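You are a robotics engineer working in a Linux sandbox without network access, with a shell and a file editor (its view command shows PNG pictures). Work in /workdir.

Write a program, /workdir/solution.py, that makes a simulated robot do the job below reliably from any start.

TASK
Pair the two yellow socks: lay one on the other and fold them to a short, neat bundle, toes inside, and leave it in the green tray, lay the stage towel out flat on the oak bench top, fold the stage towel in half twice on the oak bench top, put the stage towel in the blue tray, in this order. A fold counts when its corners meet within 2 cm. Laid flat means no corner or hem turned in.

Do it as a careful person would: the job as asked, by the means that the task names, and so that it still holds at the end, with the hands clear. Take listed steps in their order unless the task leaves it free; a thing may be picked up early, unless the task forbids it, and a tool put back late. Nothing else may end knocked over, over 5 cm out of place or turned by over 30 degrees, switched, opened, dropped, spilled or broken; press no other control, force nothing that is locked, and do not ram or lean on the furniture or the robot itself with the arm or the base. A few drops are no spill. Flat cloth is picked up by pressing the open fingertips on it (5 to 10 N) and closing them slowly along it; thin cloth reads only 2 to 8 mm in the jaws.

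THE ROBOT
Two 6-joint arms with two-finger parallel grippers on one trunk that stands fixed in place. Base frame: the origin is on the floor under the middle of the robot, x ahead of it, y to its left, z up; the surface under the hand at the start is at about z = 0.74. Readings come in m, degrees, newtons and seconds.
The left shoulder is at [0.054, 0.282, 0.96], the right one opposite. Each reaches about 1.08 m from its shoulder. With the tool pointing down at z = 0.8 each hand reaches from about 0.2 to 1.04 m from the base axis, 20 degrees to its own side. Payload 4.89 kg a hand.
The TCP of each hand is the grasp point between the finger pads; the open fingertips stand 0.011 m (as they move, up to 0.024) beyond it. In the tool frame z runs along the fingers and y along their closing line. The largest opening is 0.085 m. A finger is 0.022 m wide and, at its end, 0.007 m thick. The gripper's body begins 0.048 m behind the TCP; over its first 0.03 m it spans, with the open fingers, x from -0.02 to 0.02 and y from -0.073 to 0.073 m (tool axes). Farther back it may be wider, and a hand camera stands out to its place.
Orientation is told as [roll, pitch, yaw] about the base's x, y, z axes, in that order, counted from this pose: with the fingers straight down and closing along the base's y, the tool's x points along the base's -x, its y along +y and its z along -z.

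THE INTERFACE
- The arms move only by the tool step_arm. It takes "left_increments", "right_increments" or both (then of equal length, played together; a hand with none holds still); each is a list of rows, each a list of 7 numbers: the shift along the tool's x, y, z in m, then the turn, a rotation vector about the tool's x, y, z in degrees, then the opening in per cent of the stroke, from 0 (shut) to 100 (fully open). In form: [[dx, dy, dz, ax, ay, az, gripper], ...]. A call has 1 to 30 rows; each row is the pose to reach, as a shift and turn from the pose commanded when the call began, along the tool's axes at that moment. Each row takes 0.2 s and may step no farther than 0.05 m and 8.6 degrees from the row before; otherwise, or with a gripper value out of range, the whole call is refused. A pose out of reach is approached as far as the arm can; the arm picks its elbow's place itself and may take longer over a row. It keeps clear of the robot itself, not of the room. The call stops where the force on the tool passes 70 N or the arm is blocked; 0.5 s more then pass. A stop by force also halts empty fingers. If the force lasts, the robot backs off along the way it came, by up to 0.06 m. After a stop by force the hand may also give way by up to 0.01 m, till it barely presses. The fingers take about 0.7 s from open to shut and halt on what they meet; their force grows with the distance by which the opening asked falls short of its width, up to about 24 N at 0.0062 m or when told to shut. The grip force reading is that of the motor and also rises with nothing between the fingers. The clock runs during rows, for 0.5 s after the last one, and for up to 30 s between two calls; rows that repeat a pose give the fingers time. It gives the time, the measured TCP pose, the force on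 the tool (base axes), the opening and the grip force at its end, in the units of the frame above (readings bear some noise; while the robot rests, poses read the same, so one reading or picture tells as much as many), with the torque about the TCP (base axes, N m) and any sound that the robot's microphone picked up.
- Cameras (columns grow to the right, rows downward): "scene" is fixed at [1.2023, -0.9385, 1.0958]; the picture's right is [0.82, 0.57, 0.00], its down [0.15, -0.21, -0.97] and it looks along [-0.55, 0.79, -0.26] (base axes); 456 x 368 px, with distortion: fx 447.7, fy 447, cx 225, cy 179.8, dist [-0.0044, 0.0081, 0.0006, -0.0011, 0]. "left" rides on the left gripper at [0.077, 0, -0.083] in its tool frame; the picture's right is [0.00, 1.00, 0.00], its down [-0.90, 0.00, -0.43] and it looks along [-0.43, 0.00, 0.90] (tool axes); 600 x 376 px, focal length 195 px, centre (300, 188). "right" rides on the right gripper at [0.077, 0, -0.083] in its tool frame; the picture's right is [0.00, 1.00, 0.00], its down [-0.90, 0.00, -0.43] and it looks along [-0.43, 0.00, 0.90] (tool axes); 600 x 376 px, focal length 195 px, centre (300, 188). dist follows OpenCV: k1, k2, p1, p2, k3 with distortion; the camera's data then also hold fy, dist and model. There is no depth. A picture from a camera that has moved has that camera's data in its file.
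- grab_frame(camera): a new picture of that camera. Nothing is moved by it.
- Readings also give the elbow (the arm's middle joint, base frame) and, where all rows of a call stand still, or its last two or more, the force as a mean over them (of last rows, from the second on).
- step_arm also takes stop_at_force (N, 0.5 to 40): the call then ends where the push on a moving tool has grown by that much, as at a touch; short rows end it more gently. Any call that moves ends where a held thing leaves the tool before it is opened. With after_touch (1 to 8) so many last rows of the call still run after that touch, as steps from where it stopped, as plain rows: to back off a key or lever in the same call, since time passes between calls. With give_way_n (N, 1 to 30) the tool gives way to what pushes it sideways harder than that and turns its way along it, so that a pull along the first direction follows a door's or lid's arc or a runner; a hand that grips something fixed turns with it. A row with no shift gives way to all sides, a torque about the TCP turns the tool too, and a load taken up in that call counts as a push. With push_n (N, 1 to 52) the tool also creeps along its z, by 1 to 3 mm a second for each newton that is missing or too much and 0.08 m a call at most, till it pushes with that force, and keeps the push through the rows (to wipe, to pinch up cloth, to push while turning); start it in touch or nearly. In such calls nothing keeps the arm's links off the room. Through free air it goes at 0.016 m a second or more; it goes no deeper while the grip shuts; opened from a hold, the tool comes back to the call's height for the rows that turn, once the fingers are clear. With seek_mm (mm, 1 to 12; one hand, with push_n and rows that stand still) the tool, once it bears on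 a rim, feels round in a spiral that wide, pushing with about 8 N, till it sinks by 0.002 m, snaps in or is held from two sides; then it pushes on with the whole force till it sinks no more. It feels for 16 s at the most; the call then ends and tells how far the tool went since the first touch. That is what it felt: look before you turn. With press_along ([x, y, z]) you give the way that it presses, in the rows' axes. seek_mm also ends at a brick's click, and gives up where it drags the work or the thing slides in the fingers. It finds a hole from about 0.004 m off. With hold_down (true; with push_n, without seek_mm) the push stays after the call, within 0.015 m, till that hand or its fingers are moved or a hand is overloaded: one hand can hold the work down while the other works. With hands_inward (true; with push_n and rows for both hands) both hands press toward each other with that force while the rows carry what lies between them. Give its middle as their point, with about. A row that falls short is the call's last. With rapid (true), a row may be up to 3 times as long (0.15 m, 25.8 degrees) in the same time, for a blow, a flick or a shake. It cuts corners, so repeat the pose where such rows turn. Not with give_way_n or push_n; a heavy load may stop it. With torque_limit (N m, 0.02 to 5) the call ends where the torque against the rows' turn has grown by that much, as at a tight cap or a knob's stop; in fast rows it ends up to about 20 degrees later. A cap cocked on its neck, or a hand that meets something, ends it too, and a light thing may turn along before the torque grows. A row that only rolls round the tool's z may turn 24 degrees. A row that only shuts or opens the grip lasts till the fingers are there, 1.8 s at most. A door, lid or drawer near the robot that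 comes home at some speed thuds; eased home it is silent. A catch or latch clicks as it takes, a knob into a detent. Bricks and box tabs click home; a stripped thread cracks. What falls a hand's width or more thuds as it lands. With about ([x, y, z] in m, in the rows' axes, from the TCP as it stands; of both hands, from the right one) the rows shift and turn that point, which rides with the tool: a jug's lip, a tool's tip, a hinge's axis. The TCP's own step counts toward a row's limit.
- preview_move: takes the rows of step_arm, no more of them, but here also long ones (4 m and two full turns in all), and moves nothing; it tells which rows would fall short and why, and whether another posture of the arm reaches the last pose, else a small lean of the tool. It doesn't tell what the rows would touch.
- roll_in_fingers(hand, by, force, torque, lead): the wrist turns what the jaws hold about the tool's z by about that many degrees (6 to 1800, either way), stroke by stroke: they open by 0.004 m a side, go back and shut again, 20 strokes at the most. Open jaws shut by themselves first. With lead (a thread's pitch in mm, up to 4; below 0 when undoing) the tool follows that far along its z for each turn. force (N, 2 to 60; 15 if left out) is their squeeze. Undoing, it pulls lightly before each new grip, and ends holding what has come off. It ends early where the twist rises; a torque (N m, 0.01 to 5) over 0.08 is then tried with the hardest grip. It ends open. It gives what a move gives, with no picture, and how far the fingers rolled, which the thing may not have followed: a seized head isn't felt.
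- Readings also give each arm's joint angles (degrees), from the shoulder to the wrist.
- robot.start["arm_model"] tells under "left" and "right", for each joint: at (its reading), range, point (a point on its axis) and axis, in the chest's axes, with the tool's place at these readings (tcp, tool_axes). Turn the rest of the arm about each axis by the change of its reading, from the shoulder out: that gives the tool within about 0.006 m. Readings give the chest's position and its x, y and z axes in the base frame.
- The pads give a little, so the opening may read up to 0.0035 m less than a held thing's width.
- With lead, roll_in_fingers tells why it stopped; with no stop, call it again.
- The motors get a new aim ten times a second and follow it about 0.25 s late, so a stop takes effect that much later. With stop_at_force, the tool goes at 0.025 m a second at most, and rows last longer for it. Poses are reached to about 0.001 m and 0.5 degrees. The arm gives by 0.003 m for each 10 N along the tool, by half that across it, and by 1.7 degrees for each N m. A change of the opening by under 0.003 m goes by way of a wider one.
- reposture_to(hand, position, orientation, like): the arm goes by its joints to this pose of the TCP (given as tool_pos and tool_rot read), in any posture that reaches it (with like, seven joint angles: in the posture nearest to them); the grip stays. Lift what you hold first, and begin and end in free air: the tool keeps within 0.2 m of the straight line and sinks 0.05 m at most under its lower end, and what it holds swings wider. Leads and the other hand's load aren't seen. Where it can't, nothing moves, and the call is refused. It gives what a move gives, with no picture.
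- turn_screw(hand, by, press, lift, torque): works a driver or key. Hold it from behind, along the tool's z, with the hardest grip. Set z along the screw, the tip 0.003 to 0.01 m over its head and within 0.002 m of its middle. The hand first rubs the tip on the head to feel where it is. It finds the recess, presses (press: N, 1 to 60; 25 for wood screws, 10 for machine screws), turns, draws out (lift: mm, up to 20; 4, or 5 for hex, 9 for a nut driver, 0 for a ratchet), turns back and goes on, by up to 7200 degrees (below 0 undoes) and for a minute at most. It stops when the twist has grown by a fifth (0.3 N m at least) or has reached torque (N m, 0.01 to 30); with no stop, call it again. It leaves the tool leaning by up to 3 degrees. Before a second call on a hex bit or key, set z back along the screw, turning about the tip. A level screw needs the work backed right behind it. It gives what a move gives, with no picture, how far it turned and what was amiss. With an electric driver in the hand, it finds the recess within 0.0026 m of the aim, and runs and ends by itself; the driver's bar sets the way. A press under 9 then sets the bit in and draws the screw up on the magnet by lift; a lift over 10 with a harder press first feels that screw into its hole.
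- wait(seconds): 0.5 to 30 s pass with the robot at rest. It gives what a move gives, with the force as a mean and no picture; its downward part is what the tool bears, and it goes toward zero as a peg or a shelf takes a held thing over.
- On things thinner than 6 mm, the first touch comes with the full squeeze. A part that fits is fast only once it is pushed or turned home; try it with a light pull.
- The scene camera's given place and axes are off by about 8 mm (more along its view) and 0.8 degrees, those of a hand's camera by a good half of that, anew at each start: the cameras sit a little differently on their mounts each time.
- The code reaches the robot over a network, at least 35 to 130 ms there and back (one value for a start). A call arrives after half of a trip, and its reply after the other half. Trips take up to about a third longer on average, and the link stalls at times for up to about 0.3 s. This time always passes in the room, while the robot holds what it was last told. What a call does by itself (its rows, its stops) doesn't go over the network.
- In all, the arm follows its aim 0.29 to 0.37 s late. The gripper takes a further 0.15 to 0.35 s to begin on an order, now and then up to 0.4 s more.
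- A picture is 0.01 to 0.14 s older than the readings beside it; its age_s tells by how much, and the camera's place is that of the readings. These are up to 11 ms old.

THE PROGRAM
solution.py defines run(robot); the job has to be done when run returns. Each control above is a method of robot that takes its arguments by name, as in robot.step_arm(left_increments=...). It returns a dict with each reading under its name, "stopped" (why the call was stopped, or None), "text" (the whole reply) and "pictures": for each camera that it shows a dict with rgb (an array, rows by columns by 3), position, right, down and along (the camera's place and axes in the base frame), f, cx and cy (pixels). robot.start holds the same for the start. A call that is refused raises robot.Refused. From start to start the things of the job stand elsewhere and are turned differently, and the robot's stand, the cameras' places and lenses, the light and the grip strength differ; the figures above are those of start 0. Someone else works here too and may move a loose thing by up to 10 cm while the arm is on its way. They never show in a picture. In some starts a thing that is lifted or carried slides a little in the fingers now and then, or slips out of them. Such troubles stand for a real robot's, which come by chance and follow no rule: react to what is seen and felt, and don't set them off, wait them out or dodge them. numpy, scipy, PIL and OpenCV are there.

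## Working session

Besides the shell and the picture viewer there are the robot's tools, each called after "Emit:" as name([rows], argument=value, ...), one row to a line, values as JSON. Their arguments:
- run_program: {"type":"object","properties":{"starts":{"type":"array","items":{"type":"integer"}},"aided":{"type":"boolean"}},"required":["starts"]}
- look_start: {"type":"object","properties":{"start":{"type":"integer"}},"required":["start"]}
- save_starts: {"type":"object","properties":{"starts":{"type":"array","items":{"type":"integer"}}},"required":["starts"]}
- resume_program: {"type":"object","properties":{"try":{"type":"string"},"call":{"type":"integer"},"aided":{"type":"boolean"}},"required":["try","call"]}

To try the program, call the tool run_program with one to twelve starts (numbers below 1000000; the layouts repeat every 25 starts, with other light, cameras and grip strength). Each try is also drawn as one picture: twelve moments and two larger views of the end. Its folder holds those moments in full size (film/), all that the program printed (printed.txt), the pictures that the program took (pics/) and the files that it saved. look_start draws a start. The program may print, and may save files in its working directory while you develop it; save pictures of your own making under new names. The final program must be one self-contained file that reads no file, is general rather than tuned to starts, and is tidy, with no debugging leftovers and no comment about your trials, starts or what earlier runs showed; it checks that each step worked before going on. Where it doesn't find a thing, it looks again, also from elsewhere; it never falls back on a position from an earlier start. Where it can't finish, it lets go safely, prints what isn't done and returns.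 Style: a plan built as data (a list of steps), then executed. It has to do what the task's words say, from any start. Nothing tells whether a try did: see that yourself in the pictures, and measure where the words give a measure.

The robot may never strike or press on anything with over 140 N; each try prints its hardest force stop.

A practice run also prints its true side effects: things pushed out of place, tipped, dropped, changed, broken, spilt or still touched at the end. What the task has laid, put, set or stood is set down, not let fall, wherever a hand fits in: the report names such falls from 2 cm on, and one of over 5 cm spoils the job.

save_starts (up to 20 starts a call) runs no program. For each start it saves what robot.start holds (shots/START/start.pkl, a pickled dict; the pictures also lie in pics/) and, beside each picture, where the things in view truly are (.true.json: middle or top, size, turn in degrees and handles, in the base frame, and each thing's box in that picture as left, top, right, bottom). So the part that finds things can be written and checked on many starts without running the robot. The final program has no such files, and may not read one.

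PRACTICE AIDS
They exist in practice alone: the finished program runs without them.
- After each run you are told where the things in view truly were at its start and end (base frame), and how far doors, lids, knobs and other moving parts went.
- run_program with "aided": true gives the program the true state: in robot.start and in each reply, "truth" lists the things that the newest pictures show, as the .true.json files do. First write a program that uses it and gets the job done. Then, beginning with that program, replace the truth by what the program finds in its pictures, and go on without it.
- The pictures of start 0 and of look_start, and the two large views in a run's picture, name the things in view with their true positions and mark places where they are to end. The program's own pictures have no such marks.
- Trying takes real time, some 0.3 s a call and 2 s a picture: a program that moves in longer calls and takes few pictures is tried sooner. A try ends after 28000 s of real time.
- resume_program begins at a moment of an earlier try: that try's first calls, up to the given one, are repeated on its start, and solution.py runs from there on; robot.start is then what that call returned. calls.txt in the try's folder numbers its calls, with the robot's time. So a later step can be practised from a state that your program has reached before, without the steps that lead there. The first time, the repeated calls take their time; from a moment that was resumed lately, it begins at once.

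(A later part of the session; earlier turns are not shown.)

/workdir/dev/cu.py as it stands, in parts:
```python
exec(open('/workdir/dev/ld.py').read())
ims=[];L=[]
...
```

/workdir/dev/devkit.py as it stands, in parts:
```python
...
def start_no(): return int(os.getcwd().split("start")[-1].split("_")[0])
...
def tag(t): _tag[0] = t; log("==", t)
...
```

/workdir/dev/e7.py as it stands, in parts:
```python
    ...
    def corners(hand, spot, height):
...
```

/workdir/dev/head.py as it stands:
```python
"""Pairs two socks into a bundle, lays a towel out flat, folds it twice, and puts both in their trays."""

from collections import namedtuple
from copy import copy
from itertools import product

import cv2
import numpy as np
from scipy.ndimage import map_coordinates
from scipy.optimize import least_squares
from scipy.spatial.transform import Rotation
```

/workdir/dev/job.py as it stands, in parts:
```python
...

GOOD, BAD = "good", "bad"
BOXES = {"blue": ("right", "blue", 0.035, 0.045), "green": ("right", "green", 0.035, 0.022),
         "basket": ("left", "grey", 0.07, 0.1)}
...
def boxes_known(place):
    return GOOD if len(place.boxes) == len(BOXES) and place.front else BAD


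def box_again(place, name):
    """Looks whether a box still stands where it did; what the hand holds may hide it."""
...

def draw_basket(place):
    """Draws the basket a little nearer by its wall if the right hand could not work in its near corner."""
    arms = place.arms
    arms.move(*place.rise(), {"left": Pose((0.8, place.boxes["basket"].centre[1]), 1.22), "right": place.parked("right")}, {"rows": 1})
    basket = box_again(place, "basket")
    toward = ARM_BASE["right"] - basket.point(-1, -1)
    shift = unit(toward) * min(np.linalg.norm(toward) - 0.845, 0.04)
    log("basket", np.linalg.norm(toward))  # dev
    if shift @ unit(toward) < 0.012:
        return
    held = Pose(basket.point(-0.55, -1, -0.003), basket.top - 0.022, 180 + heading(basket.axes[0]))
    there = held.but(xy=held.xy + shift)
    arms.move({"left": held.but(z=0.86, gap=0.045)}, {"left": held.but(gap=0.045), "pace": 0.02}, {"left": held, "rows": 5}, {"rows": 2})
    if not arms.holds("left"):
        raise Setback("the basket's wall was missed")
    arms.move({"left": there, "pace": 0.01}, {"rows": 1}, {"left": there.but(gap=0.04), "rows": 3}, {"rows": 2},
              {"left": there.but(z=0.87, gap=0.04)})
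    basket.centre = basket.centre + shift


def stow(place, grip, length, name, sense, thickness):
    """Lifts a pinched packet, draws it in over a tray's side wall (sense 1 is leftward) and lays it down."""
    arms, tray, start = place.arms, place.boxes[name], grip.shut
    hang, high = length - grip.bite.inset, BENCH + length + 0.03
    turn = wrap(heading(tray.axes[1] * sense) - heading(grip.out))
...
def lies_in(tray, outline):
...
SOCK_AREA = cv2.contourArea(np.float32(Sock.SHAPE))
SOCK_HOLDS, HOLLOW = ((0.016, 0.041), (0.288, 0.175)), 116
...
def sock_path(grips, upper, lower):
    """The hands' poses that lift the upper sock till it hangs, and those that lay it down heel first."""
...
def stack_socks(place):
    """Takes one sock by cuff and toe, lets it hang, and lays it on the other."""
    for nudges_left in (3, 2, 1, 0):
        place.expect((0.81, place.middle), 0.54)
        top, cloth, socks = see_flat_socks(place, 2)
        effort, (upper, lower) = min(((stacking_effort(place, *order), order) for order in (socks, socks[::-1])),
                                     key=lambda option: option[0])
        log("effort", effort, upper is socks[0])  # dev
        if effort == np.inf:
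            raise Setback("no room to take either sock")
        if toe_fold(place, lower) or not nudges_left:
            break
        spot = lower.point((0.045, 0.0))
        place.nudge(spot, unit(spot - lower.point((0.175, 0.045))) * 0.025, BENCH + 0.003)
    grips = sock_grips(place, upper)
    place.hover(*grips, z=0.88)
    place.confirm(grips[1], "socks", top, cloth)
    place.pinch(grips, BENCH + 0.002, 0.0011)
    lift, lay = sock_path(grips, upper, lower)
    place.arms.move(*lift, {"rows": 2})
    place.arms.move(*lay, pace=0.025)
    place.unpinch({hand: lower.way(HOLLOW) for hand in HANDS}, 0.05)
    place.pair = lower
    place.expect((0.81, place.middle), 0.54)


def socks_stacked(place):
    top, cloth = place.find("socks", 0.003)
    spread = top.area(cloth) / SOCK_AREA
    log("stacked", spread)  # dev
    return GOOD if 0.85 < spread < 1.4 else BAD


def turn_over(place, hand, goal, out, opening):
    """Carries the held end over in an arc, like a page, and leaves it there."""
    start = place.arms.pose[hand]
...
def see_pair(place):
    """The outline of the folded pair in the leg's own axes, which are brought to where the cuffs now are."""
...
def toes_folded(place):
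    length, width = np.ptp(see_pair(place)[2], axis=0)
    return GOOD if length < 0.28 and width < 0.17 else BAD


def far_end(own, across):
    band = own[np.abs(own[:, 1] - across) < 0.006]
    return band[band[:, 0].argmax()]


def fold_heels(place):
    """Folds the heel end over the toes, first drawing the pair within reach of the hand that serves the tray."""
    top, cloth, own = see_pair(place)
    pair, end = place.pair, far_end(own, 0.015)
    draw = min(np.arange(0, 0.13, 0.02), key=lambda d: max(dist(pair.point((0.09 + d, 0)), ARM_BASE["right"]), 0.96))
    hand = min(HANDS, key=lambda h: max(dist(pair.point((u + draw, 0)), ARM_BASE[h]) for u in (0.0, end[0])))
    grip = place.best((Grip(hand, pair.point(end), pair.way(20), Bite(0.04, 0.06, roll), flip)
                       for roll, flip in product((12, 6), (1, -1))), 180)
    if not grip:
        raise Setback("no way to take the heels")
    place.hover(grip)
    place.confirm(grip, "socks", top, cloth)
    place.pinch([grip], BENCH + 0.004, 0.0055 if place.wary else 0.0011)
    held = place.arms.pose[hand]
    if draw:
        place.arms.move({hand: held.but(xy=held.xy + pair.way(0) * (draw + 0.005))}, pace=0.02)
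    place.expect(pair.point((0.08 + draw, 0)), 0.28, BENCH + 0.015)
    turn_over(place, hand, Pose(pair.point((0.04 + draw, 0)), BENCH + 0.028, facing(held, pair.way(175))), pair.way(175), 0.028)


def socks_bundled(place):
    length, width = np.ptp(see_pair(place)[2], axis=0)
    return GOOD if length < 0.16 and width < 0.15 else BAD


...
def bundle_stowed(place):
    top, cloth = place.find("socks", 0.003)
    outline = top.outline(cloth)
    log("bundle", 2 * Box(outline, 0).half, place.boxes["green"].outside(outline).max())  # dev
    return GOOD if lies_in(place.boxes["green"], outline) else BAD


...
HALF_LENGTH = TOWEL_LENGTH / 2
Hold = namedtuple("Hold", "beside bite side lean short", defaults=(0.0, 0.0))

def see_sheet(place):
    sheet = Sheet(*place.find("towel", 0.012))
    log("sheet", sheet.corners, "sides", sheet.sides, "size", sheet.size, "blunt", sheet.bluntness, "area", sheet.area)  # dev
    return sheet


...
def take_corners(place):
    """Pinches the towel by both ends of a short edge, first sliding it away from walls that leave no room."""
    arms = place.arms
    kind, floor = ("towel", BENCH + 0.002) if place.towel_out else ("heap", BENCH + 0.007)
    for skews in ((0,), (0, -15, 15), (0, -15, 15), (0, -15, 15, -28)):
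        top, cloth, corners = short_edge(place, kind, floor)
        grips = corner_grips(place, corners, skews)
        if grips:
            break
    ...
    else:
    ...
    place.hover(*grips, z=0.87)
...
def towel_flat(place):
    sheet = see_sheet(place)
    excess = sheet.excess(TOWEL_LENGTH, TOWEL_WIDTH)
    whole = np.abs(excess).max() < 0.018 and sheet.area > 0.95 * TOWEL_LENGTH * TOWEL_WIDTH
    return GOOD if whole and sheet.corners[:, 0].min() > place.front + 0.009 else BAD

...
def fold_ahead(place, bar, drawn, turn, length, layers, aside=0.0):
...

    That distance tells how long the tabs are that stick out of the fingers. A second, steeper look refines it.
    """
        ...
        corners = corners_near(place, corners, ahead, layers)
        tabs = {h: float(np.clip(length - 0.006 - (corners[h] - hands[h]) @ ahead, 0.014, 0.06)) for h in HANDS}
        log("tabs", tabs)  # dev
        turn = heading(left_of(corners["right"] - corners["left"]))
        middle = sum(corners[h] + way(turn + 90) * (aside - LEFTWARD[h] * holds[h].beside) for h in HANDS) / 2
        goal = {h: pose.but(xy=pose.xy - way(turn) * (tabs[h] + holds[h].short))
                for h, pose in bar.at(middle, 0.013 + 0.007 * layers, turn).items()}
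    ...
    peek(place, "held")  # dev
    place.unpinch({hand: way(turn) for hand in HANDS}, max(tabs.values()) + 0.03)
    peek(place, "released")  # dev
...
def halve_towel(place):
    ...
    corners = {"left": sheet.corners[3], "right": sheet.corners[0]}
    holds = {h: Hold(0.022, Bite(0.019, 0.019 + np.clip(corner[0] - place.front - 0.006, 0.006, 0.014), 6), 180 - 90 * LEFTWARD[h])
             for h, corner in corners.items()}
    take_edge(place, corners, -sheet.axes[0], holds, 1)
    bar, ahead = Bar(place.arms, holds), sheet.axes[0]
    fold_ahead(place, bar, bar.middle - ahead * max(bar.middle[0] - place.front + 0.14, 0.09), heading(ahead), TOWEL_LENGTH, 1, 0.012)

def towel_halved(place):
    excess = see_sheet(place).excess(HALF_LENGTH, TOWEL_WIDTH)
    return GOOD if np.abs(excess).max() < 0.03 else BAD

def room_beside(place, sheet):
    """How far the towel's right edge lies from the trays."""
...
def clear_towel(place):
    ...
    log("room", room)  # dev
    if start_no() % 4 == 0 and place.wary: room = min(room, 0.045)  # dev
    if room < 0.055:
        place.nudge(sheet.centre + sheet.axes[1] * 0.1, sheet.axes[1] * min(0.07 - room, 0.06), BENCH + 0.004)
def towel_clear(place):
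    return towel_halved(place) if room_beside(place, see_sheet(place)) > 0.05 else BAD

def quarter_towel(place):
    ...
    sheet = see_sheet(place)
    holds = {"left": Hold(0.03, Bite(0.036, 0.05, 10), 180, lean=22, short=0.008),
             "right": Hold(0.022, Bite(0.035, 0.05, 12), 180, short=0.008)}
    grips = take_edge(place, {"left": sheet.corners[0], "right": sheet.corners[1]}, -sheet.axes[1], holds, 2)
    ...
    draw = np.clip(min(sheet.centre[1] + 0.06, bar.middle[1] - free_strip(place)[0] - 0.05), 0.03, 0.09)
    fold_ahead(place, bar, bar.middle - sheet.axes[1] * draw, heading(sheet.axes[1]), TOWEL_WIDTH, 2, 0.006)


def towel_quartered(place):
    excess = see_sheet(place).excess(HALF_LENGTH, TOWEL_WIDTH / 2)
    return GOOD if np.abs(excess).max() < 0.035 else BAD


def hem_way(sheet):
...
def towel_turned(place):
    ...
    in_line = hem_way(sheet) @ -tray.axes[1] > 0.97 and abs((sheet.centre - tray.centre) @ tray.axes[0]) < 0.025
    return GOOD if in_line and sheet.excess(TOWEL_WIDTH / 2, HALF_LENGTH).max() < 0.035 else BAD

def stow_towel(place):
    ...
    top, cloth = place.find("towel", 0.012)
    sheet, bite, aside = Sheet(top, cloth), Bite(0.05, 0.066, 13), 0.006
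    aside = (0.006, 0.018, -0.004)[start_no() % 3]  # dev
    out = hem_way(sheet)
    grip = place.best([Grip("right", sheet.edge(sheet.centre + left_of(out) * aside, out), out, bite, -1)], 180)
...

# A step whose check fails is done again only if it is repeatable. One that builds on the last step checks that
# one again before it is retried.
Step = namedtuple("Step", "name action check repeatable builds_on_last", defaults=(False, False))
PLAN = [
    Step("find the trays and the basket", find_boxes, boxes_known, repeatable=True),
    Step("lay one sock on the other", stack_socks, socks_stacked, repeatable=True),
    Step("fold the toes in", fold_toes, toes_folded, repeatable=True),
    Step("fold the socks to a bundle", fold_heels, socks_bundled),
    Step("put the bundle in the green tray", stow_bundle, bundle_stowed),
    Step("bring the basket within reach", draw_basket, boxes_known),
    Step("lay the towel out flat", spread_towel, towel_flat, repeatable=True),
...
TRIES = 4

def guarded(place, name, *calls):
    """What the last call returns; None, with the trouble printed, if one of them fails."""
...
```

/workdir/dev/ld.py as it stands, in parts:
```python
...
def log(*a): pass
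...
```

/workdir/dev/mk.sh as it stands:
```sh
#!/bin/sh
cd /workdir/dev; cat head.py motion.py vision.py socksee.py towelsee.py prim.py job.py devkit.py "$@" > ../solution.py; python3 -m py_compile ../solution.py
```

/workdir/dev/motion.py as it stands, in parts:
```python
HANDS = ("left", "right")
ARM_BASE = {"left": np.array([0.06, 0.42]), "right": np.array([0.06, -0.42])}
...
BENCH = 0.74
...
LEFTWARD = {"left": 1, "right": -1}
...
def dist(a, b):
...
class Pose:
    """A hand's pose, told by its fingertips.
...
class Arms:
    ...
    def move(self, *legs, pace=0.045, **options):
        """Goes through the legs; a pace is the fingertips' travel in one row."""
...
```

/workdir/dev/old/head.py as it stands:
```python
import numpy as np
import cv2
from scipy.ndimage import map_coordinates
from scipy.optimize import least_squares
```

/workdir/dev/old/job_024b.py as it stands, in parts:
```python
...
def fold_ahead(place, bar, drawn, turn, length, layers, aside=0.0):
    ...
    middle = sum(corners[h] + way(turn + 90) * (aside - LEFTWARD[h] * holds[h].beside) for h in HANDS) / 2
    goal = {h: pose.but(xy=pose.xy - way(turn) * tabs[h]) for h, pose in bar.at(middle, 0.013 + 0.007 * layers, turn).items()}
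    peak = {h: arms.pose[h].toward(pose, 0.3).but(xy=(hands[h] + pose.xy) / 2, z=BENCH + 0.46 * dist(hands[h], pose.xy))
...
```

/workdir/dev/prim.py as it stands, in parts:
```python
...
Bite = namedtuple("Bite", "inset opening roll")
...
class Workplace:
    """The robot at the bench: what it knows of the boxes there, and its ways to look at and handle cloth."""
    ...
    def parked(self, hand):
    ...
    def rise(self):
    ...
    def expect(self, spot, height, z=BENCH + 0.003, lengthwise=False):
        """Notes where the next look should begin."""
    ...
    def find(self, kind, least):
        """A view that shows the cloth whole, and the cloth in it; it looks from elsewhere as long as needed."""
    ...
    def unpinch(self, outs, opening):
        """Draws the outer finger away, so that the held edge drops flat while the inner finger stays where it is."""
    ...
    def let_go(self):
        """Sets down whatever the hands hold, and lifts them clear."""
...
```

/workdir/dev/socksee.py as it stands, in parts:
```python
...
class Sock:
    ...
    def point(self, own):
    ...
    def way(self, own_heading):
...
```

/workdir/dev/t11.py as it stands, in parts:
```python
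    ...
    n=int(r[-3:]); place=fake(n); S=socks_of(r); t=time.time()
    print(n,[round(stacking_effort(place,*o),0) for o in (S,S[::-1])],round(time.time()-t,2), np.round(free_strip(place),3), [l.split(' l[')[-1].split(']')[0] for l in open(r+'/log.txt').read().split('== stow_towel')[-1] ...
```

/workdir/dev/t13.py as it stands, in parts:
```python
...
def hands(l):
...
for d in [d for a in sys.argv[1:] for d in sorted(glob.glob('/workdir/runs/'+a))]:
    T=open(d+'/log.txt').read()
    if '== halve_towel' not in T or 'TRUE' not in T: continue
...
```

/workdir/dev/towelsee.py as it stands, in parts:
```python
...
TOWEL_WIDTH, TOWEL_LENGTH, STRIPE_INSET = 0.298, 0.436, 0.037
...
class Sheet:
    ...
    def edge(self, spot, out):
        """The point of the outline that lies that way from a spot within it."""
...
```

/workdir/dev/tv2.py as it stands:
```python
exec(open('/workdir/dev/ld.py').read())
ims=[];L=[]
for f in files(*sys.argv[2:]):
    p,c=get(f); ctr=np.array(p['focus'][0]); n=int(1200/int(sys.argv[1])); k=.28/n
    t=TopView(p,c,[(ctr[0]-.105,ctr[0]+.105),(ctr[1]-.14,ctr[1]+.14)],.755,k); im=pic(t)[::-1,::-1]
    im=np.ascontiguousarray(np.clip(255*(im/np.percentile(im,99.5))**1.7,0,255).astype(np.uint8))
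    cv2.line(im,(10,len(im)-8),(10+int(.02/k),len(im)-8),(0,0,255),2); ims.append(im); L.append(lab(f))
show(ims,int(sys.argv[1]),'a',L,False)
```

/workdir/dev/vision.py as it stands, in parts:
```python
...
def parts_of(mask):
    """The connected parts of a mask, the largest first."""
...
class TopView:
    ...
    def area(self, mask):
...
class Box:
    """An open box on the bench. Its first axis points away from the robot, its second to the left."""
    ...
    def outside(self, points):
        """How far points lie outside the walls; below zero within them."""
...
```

View /workdir/view/a.png

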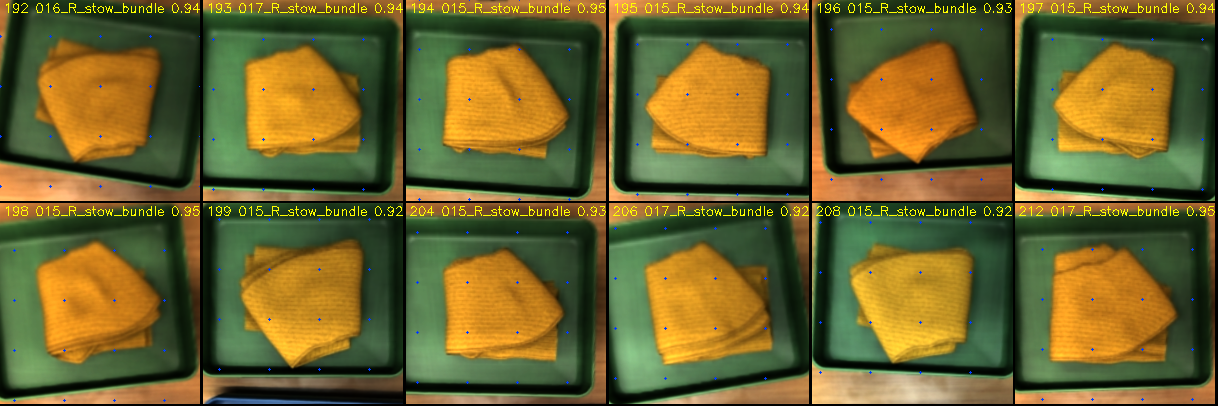

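```bash
cd /workdir/dev; for f in job prim socksee devkit towelsee; do cp $f.py old/${f}_047.py; done
python3 - <<'E'
import re
def sub(f,a,b):
    s=open(f).read(); assert s.count(a)==1,(f,a,s.count(a)); open(f,'w').write(s.replace(a,b))
J='job.py'
sub('head.py','from copy import copy\n','from contextlib import suppress\nfrom copy import copy\n')
sub(J,'GOOD, BAD = "good", "bad"\n','')
sub(J,'return GOOD if len(place.boxes) == len(BOXES) and place.front else BAD','return len(place.boxes) == len(BOXES) and place.front is not None')
sub(J,'''def draw_basket(place):
    """Draws the basket a little nearer by its wall if the right hand could not work in its near corner."""
    arms = place.arms
    arms.move(*place.rise(), {"left": Pose((0.8, place.boxes["basket"].centre[1]), 1.22), "right": place.parked("right")}, {"rows": 1})
    basket = box_again(place, "basket")
''','''def see_basket(place):
    above = Pose((0.8, place.boxes["basket"].centre[1]), 1.22)
    place.arms.move(*place.rise(), {"left": above, "right": place.parked("right")}, {"rows": 1})
    return box_again(place, "basket")


def draw_basket(place):
    """Draws the basket a little nearer by its wall if the right hand could not work in its near corner."""
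    arms, basket = place.arms, see_basket(place)
''')
sub(J,'''    basket.centre = basket.centre + shift

''','''    basket.centre = basket.centre + shift


def basket_placed(place):
    return dist(place.boxes["basket"].centre, see_basket(place).centre) < 0.05

''')
sub(J,'''    lift, lay = sock_path(grips, upper, lower)
    place.arms.move(*lift, {"rows": 2})
    place.arms.move(*lay, pace=0.025)
    place.unpinch({hand: lower.way(HOLLOW) for hand in HANDS}, 0.05)
    place.pair = lower
    place.expect((0.81, place.middle), 0.54)


def socks_stacked(place):
    top, cloth = place.find("socks", 0.003)
    spread = top.area(cloth) / SOCK_AREA
    log("stacked", spread)  # dev
    return GOOD if 0.85 < spread < 1.4 else BAD
''','''    place.pair = lower
    lift, lay = sock_path(grips, upper, lower)
    place.arms.move(*lift, {"rows": 2})
    place.arms.move(*lay, pace=0.025)
    place.unpinch({hand: lower.way(HOLLOW) for hand in HANDS}, 0.05)


def socks_stacked(place):
    place.expect((0.81, place.middle), 0.54)
    top, cloth = place.find("socks", 0.003)
    log("stacked", top.area(cloth) / SOCK_AREA)  # dev
    return place.pair is not None and len(parts_of(cloth)) == 1 and 0.85 < top.area(cloth) / SOCK_AREA < 1.3
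''')
sub(J,'return GOOD if length < 0.28 and width < 0.17 else BAD','return length < 0.28 and width < 0.17')
sub(J,'return GOOD if length < 0.16 and width < 0.15 else BAD','return length < 0.16 and width < 0.15')
sub(J,'''    band = own[np.abs(own[:, 1] - across) < 0.006]
    return band[band[:, 0].argmax()]
''','''    return own[np.where(np.abs(own[:, 1] - across) < 0.006, own[:, 0], -1).argmax()]
''')
sub(J,'''    """Folds the heel end over the toes, first drawing the pair within reach of the hand that serves the tray."""
    top, cloth, own = see_pair(place)
    pair, end = place.pair, far_end(own, 0.015)
    draw = min(np.arange(0, 0.13, 0.02), key=lambda d: max(dist(pair.point((0.09 + d, 0)), ARM_BASE["right"]), 0.96))
''','''    """Folds the heel end over the toes, first drawing the pair clear of the boxes and into the right hand's reach."""
    def awkwardness(draw):
        room = min(box.outside(pair.point((draw - 0.05, 0))) for box in place.boxes.values())
        return max(dist(pair.point((0.09 + draw, 0)), ARM_BASE["right"]), 0.96) - 3 * min(room, 0)

    top, cloth, own = see_pair(place)
    pair, end = place.pair, far_end(own, 0.015)
    draw = min(np.arange(0, 0.13, 0.02), key=awkwardness)
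    log("draw", draw)  # dev
''')
sub(J,'''    return GOOD if lies_in(place.boxes["green"], outline) else BAD''','''    return lies_in(place.boxes["green"], outline) and 2 * Box(outline, 0).half.max() < 0.16''')
sub(J,'Hold = namedtuple("Hold", "beside bite side lean short", defaults=(0.0, 0.0))','''
# How a hand takes an edge: how far beside the corner, with which bite, on which side its camera is, the usual
# length of the tab that then sticks out of the fingers, and its lean along the edge.
Hold = namedtuple("Hold", "beside bite side tab lean", defaults=(0.0,))''')
sub(J,'return GOOD if whole and sheet.corners[:, 0].min() > place.front + 0.009 else BAD','return whole and sheet.corners[:, 0].min() > place.front + 0.009')
sub(J,'''    That distance tells how long the tabs are that stick out of the fingers. A second, steeper look refines it.''',
      '''    That distance tells whether a longer tab than usual sticks out of the fingers. A second, steeper look refines it.''')
sub(J,'''@ ahead, 0.014, 0.06)) for h in HANDS}
        log("tabs", tabs)  # dev''','''@ ahead, holds[h].tab, 0.06)) for h in HANDS}
        log("tabs", {h: length - 0.006 - (corners[h] - hands[h]) @ ahead for h in HANDS})  # dev''')
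sub(J,'way(turn) * (tabs[h] + holds[h].short))','way(turn) * tabs[h])')
sub(J,'max(tabs.values()) + 0.03)','0.75 * max(tabs.values()) + 0.034)')
sub(J,'''    holds = {h: Hold(0.022, Bite(0.019, 0.019 + np.clip(corner[0] - place.front - 0.006, 0.006, 0.014), 6), 180 - 90 * LEFTWARD[h])
             for h, corner in corners.items()}
''','''    margins = {hand: np.clip(corner[0] - place.front - 0.006, 0.006, 0.014) for hand, corner in corners.items()}
    holds = {h: Hold(0.022, Bite(0.019, 0.019 + margins[h], 6), 180 - 90 * LEFTWARD[h], tab=0.014) for h in HANDS}
''')
sub(J,'TOWEL_LENGTH, 1, 0.012)','TOWEL_LENGTH, 1, 0.013)')
sub(J,'''    excess = see_sheet(place).excess(HALF_LENGTH, TOWEL_WIDTH)
    return GOOD if np.abs(excess).max() < 0.03 else BAD''','''    return np.abs(see_sheet(place).excess(HALF_LENGTH, TOWEL_WIDTH)).max() < 0.03''')
sub(J,'''    if start_no() % 4 == 0 and place.wary: room = min(room, 0.045)  # dev
''','')
sub(J,'''    return towel_halved(place) if room_beside(place, see_sheet(place)) > 0.05 else BAD''','''    return towel_halved(place) and room_beside(place, see_sheet(place)) > 0.05''')
sub(J,'''180, lean=22, short=0.008),''','''180, tab=0.039, lean=22),''')
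sub(J,'''180, short=0.008)}''','''180, tab=0.034)}''')
sub(J,'TOWEL_WIDTH, 2, 0.006)','TOWEL_WIDTH, 2, 0.004)')
sub(J,'''def towel_quartered(place):
    excess = see_sheet(place).excess(HALF_LENGTH, TOWEL_WIDTH / 2)
    return GOOD if np.abs(excess).max() < 0.035 else BAD
''','''def towel_quartered(place):
    sheet = see_sheet(place)
    sides = sorted((HALF_LENGTH, TOWEL_WIDTH / 2), reverse=bool(sheet.size[0] > sheet.size[1]))
    return np.abs(sheet.excess(*sides)).max() < 0.035
''')
sub(J,'''    return GOOD if in_line and sheet.excess(TOWEL_WIDTH / 2, HALF_LENGTH).max() < 0.035 else BAD''','''    return in_line and towel_quartered(place)''')
sub(J,'''Bite(0.05, 0.066, 13), 0.006
    aside = (0.006, 0.018, -0.004)[start_no() % 3]  # dev
''','''Bite(0.05, 0.066, 13), 0.01
''')
sub(J,'''    sheet = see_sheet(place)
    return GOOD if lies_in(place.boxes["blue"], sheet.outline) else BAD''','''    return lies_in(place.boxes["blue"], see_sheet(place).outline) and towel_quartered(place)''')
sub(J,'draw_basket, boxes_known)','draw_basket, basket_placed)')
sub(J,'''    kind, floor = ("towel", BENCH + 0.002) if place.towel_out else ("heap", BENCH + 0.007)
''','''    kind, floor = ("towel", BENCH + 0.002) if place.towel_out else ("heap", BENCH + 0.007)
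    if not place.wary:
        see_basket(place)
''')
s=open(J).read(); a=s.index('def guarded(')
s=s[:a]+'''def goes_well(place, name, call):
    """Whether an action gets through or a check holds. After a setback the hands are emptied."""
    try:
        outcome = call(place)
        return outcome is None or bool(outcome)
    except (Setback, place.robot.Refused) as trouble:
        print(f"{name}: {trouble}")
        log("TROUBLE", name, trouble)  # dev
        with suppress(Setback, place.robot.Refused):
            place.let_go()
        return False


def run(robot):
    place, index, tries = Workplace(robot), 0, [0] * len(PLAN)
    while index < len(PLAN) and tries[index] < TRIES:
        step = PLAN[index]
        tag(step.action.__name__)  # dev
        place.wary = tries[index] == 0
        tries[index] += 1
        finished = goes_well(place, step.name, step.action)
        if goes_well(place, step.name, step.check):
            index += 1
            log("VERDICT", step.name, "good")  # dev
        elif finished and not step.repeatable:
            break
        elif step.builds_on_last and not goes_well(place, step.name, PLAN[index - 1].check):
            index -= 1
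    if index < len(PLAN):
        print("Not done:", "; ".join(step.name for step in PLAN[index:]))
    goes_well(place, "stand back", Workplace.stand_back)
'''
s=s.replace('''# A step whose check fails is done again only if it is repeatable. One that builds on the last step checks that
# one again before it is retried.''','''# A step that is broken off is tried again; one that got through but fails its check, only if it is repeatable.
# A step that builds on the last one first checks that one again, and goes back to it if need be.''')
open(J,'w').write(s)
E
grep -n "GOOD\|BAD" *.py | grep -v "^x\|^t[0-9]"; ./mk.sh; python3 - <<'E'
exec(open('/workdir/dev/ld.py').read())
# in-tray and turned shape checks on the logged runs
for d in sorted(glob.glob('/workdir/runs/04[67]_start*')):
    t=open(d+'/log.txt').read()
    if '== stow_towel' not in t: continue
    import re,ast
    out=[]
    for seg in (t[t.index('== quarter'):t.index('== turn')], t[t.index('== turn'):t.index('== stow_towel')], t[t.index('== stow_towel'):]):
        s=np.array(ast.literal_eval(re.findall(r'^sheet .* sides (\[.*?\])',seg,re.M)[-1]))
        ref=np.array([.218,.149]*2) if s[0]>s[1] else np.array([.149,.218]*2)
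        out.append((round((s-ref).min(),3),round((s-ref).max(),3)))
    print(d[-3:],*[(float(a),float(b)) for a,b in out])
E
```

```text
175 (-0.001, 0.008) (-0.002, 0.007) (0.0, 0.015)
177 (0.004, 0.022) (0.003, 0.02) (0.009, 0.021)
178 (0.003, 0.009) (0.001, 0.007) (-0.006, 0.031)
181 (0.001, 0.011) (-0.001, 0.009) (-0.006, 0.016)
184 (-0.001, 0.005) (-0.002, 0.006) (-0.003, 0.01)
185 (-0.002, 0.012) (0.002, 0.012) (-0.013, 0.013)
188 (0.001, 0.021) (-0.006, 0.011) (-0.01, 0.016)
190 (-0.003, 0.007) (-0.004, 0.008) (0.004, 0.009)
191 (0.002, 0.008) (-0.001, 0.008) (0.003, 0.01)
192 (-0.004, 0.008) (-0.008, 0.009) (-0.001, 0.011)
193 (0.001, 0.015) (-0.002, 0.011) (0.001, 0.01)
194 (0.001, 0.011) (0.001, 0.007) (0.0, 0.012)
195 (0.0, 0.01) (-0.002, 0.012) (-0.017, 0.022)
196 (-0.001, 0.011) (-0.001, 0.01) (-0.001, 0.009)
197 (-0.002, 0.01) (-0.002, 0.009) (0.0, 0.014)
198 (-0.001, 0.007) (0.003, 0.004) (-0.001, 0.011)
199 (0.001, 0.009) (0.001, 0.006) (-0.003, 0.007)
204 (-0.001, 0.015) (-0.002, 0.012) (0.002, 0.009)
206 (0.002, 0.018) (0.006, 0.018) (-0.003, 0.032)
208 (-0.003, 0.011) (-0.008, 0.01) (-0.004, 0.009)
212 (-0.004, 0.014) (-0.005, 0.014) (-0.003, 0.009)
```

```bash
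cd /workdir/dev; python3 - <<'E'
def sub(f,a,b):
    s=open(f).read(); assert s.count(a)==1,(f,a,s.count(a)); open(f,'w').write(s.replace(a,b))
sub('job.py','''def basket_placed(place):
    return dist(place.boxes["basket"].centre, see_basket(place).centre) < 0.05
''','''def basket_in_reach(place):
    return dist(ARM_BASE["right"], see_basket(place).point(-1, -1)) < 0.97
''')
sub('job.py','draw_basket, basket_placed)','draw_basket, basket_in_reach)')
E
cat > final.sh <<'E'
#!/bin/sh
cd /workdir/dev; cat head.py motion.py vision.py socksee.py towelsee.py prim.py job.py | grep -v '# dev$' > "${1:-../solution.py}"
E
chmod +x final.sh; ./final.sh /tmp/final.py; ./mk.sh
cat > lint.py <<'E'
import ast,sys,builtins,symtable
src=open(sys.argv[1]).read(); tree=ast.parse(src)
top=symtable.symtable(src,'f','exec'); defined={s.get_name() for s in top.get_symbols() if s.is_assigned() or s.is_imported() or s.is_namespace()}
def walk(t):
    for s in t.get_symbols():
        if s.is_referenced() and (s.is_global() or t is top) and s.get_name() not in defined and not hasattr(builtins,s.get_name()): print('undefined',s.get_name(),t.get_name())
        if t.get_type()=='function' and s.is_local() and not s.is_referenced() and not s.get_name().startswith(('_','.')) and not any(s.get_name() in [x.get_name() for x in c.get_symbols()] for c in t.get_children()): print('unused local',s.get_name(),t.get_name())
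    for c in t.get_children(): walk(c)
walk(top)
names=[n.id for n in ast.walk(tree) if isinstance(n,ast.Name) and isinstance(n.ctx,ast.Load)]+[n.attr for n in ast.walk(tree) if isinstance(n,ast.Attribute) and isinstance(n.ctx,ast.Load)]
for d in defined:
    if d not in names: print('unused global',d)
for n in ast.walk(tree):
    if isinstance(n,ast.FunctionDef) and n.name not in names and not n.name.startswith('__'): print('unused def',n.name)
    if isinstance(n,ast.Attribute) and isinstance(n.ctx,ast.Store) and n.attr not in names: print('unused attr',n.attr)
print(len(src.splitlines()),'lines; longest',max(map(len,src.splitlines())), sum(len(l)>125 for l in src.splitlines()))
E
python3 lint.py /tmp/final.py; python3 lint.py ../solution.py | grep undefined
```

```text
unused local other toward
unused local t toward
unused local self rows
unused local pace rows
unused local i rows
unused local origin increments
unused local axes increments
unused local count parts_of
unused local labels parts_of
unused local p lambda
unused local own __init__
unused local least find
unused local z hover
unused local pose each
unused local z each
unused local along each
unused local up each
unused local gap each
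unused local opening unpinch
unused local shift let_go
unused local high let_go
unused local aside find_boxes
unused local z find_boxes
unused local place sock_grips
unused local back over
unused local height over
unused local out over
unused local goal turn_over
unused local start turn_over
unused local x both
unused local y both
unused local height both
unused local angle both
unused local middle at
unused local height at
unused local leftward at
unused local leftward fold_ahead
unused local hands fold_ahead
unused local peak fold_ahead
unused local t fold_ahead
unused local margins halve_towel
unused local wall stow_towel
unused local side stow_towel
unused attr bluntness
1476 lines; longest 141 15
```

```bash
cd /workdir/dev; sed -i '/self.bluntness = /d' towelsee.py; sed -i 's/ "blunt", sheet.bluntness,//' job.py; sed -i '/unused local/d' lint.py; ./mk.sh; grep -c blunt ../solution.py; python3 lint.py ../solution.py | grep undefined
```

```text
0
```

Emit:
run_program(starts=[200,201,202,203,205,207,209,210,211,213,214,237])

```text
start 200: the program ran to its end; ended at 278 s after 159 calls; force stops 0; side effects: none; picture: runs/048_start200/film.png
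truly, at the start (base frame, m): green tray inside top [0.943, -0.358, 0.744], turned -87.0 degrees; yellow sock middle [0.729, 0.008, 0.742]; yellow sock middle [0.891, 0.009, 0.743]; stage towel middle [0.809, 0.403, 0.768]; oak bench top top [0.949, -0.15, 0.74], turned -90.0 degrees; blue tray inside top [0.711, -0.434, 0.744], turned -89.0 degrees; blue tray middle [0.711, -0.434, 0.757], turned -89.0 degrees; grey basket middle [0.832, 0.406, 0.775], turned -94.0 degrees; green tray middle [0.943, -0.358, 0.757], turned -87.0 degrees
truly, at the end (base frame, m): green tray inside top [0.943, -0.358, 0.744], turned -87.0 degrees; yellow sock middle [0.943, -0.359, 0.76]; yellow sock middle [0.946, -0.36, 0.759]; stage towel middle [0.715, -0.435, 0.756]; oak bench top top [0.949, -0.15, 0.74], turned -90.0 degrees; blue tray inside top [0.711, -0.434, 0.744], turned -89.0 degrees; blue tray middle [0.711, -0.434, 0.757], turned -89.0 degrees; grey basket middle [0.832, 0.406, 0.775], turned -94.0 degrees

start 201: the program ran to its end; ended at 282 s after 162 calls; force stops 0; side effects: none; picture: runs/048_start201/film.png
truly, at the start (base frame, m): green tray inside top [0.935, -0.426, 0.744], turned -93.0 degrees; yellow sock middle [0.891, -0.058, 0.742]; yellow sock middle [0.68, -0.083, 0.743]; stage towel middle [0.809, 0.352, 0.768]; oak bench top top [0.949, -0.2, 0.74], turned -90.0 degrees; blue tray inside top [0.697, -0.424, 0.744], turned -94.0 degrees; blue tray middle [0.697, -0.424, 0.757], turned -94.0 degrees; green tray middle [0.935, -0.426, 0.757], turned -93.0 degrees
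truly, at the end (base frame, m): green tray inside top [0.935, -0.426, 0.744], turned -93.0 degrees; yellow sock middle [0.936, -0.429, 0.76]; yellow sock middle [0.933, -0.431, 0.76]; stage towel middle [0.701, -0.42, 0.757]; oak bench top top [0.949, -0.2, 0.74], turned -90.0 degrees; blue tray inside top [0.697, -0.424, 0.744], turned -94.0 degrees; blue tray middle [0.697, -0.424, 0.757], turned -94.0 degrees; grey basket middle [0.844, 0.332, 0.775], turned -88.0 degrees

start 202: the program ran to its end; ended at 263 s after 155 calls; force stops 0; side effects: none; picture: runs/048_start202/film.png
truly, at the start (base frame, m): green tray inside top [0.927, -0.47, 0.744], turned -90.0 degrees; yellow sock middle [0.729, -0.099, 0.742]; yellow sock middle [0.89, -0.144, 0.743]; stage towel middle [0.809, 0.303, 0.767]; oak bench top top [0.949, -0.25, 0.74], turned -90.0 degrees; blue tray inside top [0.696, -0.503, 0.744], turned -87.0 degrees; grey basket middle [0.836, 0.304, 0.775], turned -84.0 degrees; blue tray middle [0.696, -0.503, 0.757], turned -87.0 degrees
truly, at the end (base frame, m): green tray inside top [0.927, -0.47, 0.744], turned -90.0 degrees; yellow sock middle [0.932, -0.466, 0.759]; yellow sock middle [0.939, -0.465, 0.759]; stage towel middle [0.7, -0.507, 0.756]; oak bench top top [0.949, -0.25, 0.74], turned -90.0 degrees; blue tray inside top [0.696, -0.503, 0.744], turned -87.0 degrees; blue tray middle [0.696, -0.503, 0.757], turned -87.0 degrees; grey basket middle [0.837, 0.304, 0.775], turned -84.0 degrees

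start 203: the program ran to its end; ended at 298 s after 163 calls; force stops 0; side effects: none; picture: runs/048_start203/film.png
truly, at the start (base frame, m): green tray inside top [0.941, -0.369, 0.744], turned -85.0 degrees; yellow sock middle [0.891, -0.034, 0.742]; yellow sock middle [0.73, -0.007, 0.743]; stage towel middle [0.809, 0.402, 0.768]; oak bench top top [0.949, -0.15, 0.74], turned -90.0 degrees; blue tray inside top [0.692, -0.44, 0.744], turned -93.0 degrees; grey basket middle [0.842, 0.384, 0.775], turned -90.0 degrees; blue tray middle [0.692, -0.44, 0.757], turned -93.0 degrees
truly, at the end (base frame, m): green tray inside top [0.941, -0.369, 0.744], turned -85.0 degrees; yellow sock middle [0.95, -0.364, 0.759]; yellow sock middle [0.944, -0.365, 0.759]; stage towel middle [0.695, -0.437, 0.756]; oak bench top top [0.949, -0.15, 0.74], turned -90.0 degrees; blue tray inside top [0.692, -0.44, 0.744], turned -93.0 degrees; blue tray middle [0.692, -0.44, 0.757], turned -93.0 degrees; grey basket middle [0.842, 0.384, 0.775], turned -90.0 degrees

start 205: the program ran to its end; ended at 293 s after 159 calls; force stops 0; side effects: none; picture: runs/048_start205/film.png
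truly, at the start (base frame, m): green tray inside top [0.94, -0.429, 0.744], turned -82.0 degrees; yellow sock middle [0.681, -0.034, 0.742]; yellow sock middle [0.939, -0.092, 0.743]; stage towel middle [0.808, 0.352, 0.767]; oak bench top top [0.949, -0.2, 0.74], turned -90.0 degrees; blue tray inside top [0.693, -0.477, 0.744], turned -86.0 degrees; grey basket middle [0.834, 0.342, 0.775], turned -92.0 degrees
truly, at the end (base frame, m): yellow sock middle [0.92, -0.44, 0.76]; yellow sock middle [0.926, -0.44, 0.76]; stage towel middle [0.703, -0.482, 0.756]; oak bench top top [0.949, -0.2, 0.74], turned -90.0 degrees; blue tray inside top [0.693, -0.477, 0.744], turned -86.0 degrees; blue tray middle [0.693, -0.477, 0.757], turned -86.0 degrees; grey basket middle [0.835, 0.341, 0.775], turned -92.0 degrees

start 207: the program ran to its end; ended at 279 s after 156 calls; force stops 0; side effects: none; picture: runs/048_start207/film.png
truly, at the start (base frame, m): green tray inside top [0.933, -0.516, 0.744], turned -91.0 degrees; yellow sock middle [0.68, -0.148, 0.742]; yellow sock middle [0.94, -0.188, 0.743]; stage towel middle [0.809, 0.252, 0.767]; oak bench top top [0.949, -0.3, 0.74], turned -90.0 degrees; blue tray inside top [0.696, -0.544, 0.744], turned -85.0 degrees; blue tray middle [0.696, -0.544, 0.757], turned -85.0 degrees; grey basket middle [0.822, 0.222, 0.775], turned -90.0 degrees
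truly, at the end (base frame, m): green tray inside top [0.933, -0.516, 0.744], turned -91.0 degrees; yellow sock middle [0.904, -0.515, 0.76]; yellow sock middle [0.924, -0.518, 0.76]; stage towel middle [0.692, -0.541, 0.756]; oak bench top top [0.949, -0.3, 0.74], turned -90.0 degrees; blue tray inside top [0.696, -0.544, 0.744], turned -85.0 degrees; blue tray middle [0.696, -0.544, 0.757], turned -85.0 degrees; grey basket middle [0.811, 0.236, 0.775], turned -89.0 degrees

start 209: the program ran to its end; ended at 306 s after 164 calls; force stops 0; side effects: none; picture: runs/048_start209/film.png
truly, at the start (base frame, m): green tray inside top [0.929, -0.488, 0.744], turned -89.0 degrees; yellow sock middle [0.681, -0.118, 0.742]; yellow sock middle [0.891, -0.104, 0.743]; stage towel middle [0.809, 0.302, 0.768]; oak bench top top [0.949, -0.25, 0.74], turned -90.0 degrees; blue tray inside top [0.7, -0.472, 0.744], turned -92.0 degrees; grey basket middle [0.81, 0.305, 0.775], turned -92.0 degrees; blue tray middle [0.7, -0.472, 0.757], turned -92.0 degrees
truly, at the end (base frame, m): green tray inside top [0.929, -0.488, 0.744], turned -89.0 degrees; yellow sock middle [0.928, -0.49, 0.759]; yellow sock middle [0.932, -0.488, 0.759]; stage towel middle [0.702, -0.471, 0.755]; oak bench top top [0.949, -0.25, 0.74], turned -90.0 degrees; blue tray inside top [0.7, -0.472, 0.744], turned -92.0 degrees; blue tray middle [0.7, -0.472, 0.757], turned -92.0 degrees; grey basket middle [0.81, 0.305, 0.775], turned -92.0 degrees
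fold the toes in: the pinch missed

start 210: the program ran to its end; ended at 265 s after 157 calls; force stops 0; side effects: none; picture: runs/048_start210/film.png
truly, at the start (base frame, m): green tray inside top [0.94, -0.424, 0.744], turned -83.0 degrees; yellow sock middle [0.891, -0.067, 0.742]; yellow sock middle [0.73, -0.039, 0.743]; stage towel middle [0.809, 0.353, 0.767]; oak bench top top [0.949, -0.2, 0.74], turned -90.0 degrees; blue tray inside top [0.702, -0.476, 0.744], turned -94.0 degrees; grey basket middle [0.81, 0.343, 0.775], turned -87.0 degrees; blue tray middle [0.702, -0.476, 0.757], turned -94.0 degrees
truly, at the end (base frame, m): yellow sock middle [0.94, -0.418, 0.76]; yellow sock middle [0.946, -0.413, 0.759]; stage towel middle [0.714, -0.471, 0.756]; oak bench top top [0.949, -0.2, 0.74], turned -90.0 degrees; blue tray inside top [0.702, -0.476, 0.744], turned -94.0 degrees; blue tray middle [0.702, -0.476, 0.757], turned -94.0 degrees; grey basket middle [0.809, 0.343, 0.775], turned -87.0 degrees

start 211: the program ran to its end; ended at 299 s after 160 calls; force stops 0; side effects: none; picture: runs/048_start211/film.png
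truly, at the start (base frame, m): green tray inside top [0.928, -0.416, 0.744], turned -95.0 degrees; yellow sock middle [0.89, -0.068, 0.742]; yellow sock middle [0.681, -0.061, 0.743]; stage towel middle [0.809, 0.352, 0.768]; oak bench top top [0.949, -0.2, 0.74], turned -90.0 degrees; blue tray inside top [0.691, -0.509, 0.744], turned -91.0 degrees; grey basket middle [0.833, 0.34, 0.775], turned -89.0 degrees
truly, at the end (base frame, m): green tray inside top [0.928, -0.416, 0.744], turned -95.0 degrees; yellow sock middle [0.928, -0.42, 0.759]; yellow sock middle [0.928, -0.42, 0.76]; stage towel middle [0.695, -0.502, 0.757]; oak bench top top [0.949, -0.2, 0.74], turned -90.0 degrees; blue tray inside top [0.691, -0.509, 0.744], turned -91.0 degrees; blue tray middle [0.691, -0.509, 0.757], turned -91.0 degrees; grey basket middle [0.838, 0.341, 0.775], turned -88.0 degrees

start 213: the program ran to its end; ended at 299 s after 164 calls; force stops 0; side effects: none; picture: runs/048_start213/film.png
truly, at the start (base frame, m): green tray inside top [0.93, -0.31, 0.744], turned -83.0 degrees; yellow sock middle [0.89, 0.051, 0.742]; yellow sock middle [0.73, 0.018, 0.743]; stage towel middle [0.809, 0.453, 0.768]; oak bench top top [0.949, -0.1, 0.74], turned -90.0 degrees; blue tray inside top [0.7, -0.358, 0.744], turned -90.0 degrees
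truly, at the end (base frame, m): green tray inside top [0.93, -0.31, 0.744], turned -83.0 degrees; yellow sock middle [0.935, -0.307, 0.759]; yellow sock middle [0.936, -0.31, 0.759]; stage towel middle [0.704, -0.356, 0.756]; oak bench top top [0.949, -0.1, 0.74], turned -90.0 degrees; blue tray inside top [0.7, -0.358, 0.744], turned -90.0 degrees; blue tray middle [0.7, -0.358, 0.757], turned -90.0 degrees; grey basket middle [0.829, 0.431, 0.775], turned -90.0 degrees

start 214: the program ran to its end; ended at 278 s after 155 calls; force stops 0; side effects: none; picture: runs/048_start214/film.png
truly, at the start (base frame, m): green tray inside top [0.93, -0.43, 0.744], turned -90.0 degrees; yellow sock middle [0.68, -0.059, 0.742]; yellow sock middle [0.939, -0.054, 0.743]; stage towel middle [0.808, 0.352, 0.767]; oak bench top top [0.949, -0.2, 0.74], turned -90.0 degrees; blue tray inside top [0.709, -0.482, 0.744], turned -91.0 degrees; blue tray middle [0.709, -0.482, 0.757], turned -91.0 degrees; green tray middle [0.93, -0.43, 0.757], turned -90.0 degrees
truly, at the end (base frame, m): green tray inside top [0.93, -0.43, 0.744], turned -90.0 degrees; yellow sock middle [0.933, -0.433, 0.759]; yellow sock middle [0.94, -0.436, 0.759]; stage towel middle [0.711, -0.48, 0.756]; oak bench top top [0.949, -0.2, 0.74], turned -90.0 degrees; blue tray inside top [0.709, -0.482, 0.744], turned -91.0 degrees; blue tray middle [0.709, -0.482, 0.757], turned -91.0 degrees; grey basket middle [0.839, 0.334, 0.775], turned -95.0 degrees

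start 237: the program ran to its end; ended at 295 s after 164 calls; force stops 0; side effects: none; picture: runs/048_start237/film.png
truly, at the start (base frame, m): green tray inside top [0.935, -0.39, 0.744], turned -93.0 degrees; yellow sock middle [0.729, -0.053, 0.742]; yellow sock middle [0.891, -0.062, 0.743]; stage towel middle [0.809, 0.352, 0.768]; oak bench top top [0.949, -0.2, 0.74], turned -90.0 degrees; blue tray inside top [0.693, -0.428, 0.744], turned -90.0 degrees; blue tray middle [0.693, -0.428, 0.757], turned -90.0 degrees
truly, at the end (base frame, m): green tray inside top [0.935, -0.391, 0.744], turned -93.0 degrees; yellow sock middle [0.933, -0.39, 0.76]; yellow sock middle [0.941, -0.39, 0.759]; stage towel middle [0.69, -0.421, 0.757]; oak bench top top [0.949, -0.2, 0.74], turned -90.0 degrees; blue tray inside top [0.693, -0.428, 0.744], turned -90.0 degrees; blue tray middle [0.693, -0.428, 0.757], turned -90.0 degrees; grey basket middle [0.837, 0.322, 0.775], turned -90.0 degrees
```

```bash
cd /workdir/dev; python3 cv.py c 6 .1 .001 .76 '048_start*:stow_bundle'; python3 tv2.py 4 '048_start*/v*_cyb*'; python3 cu.py '048_start*'
```

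```text
(no output)
```

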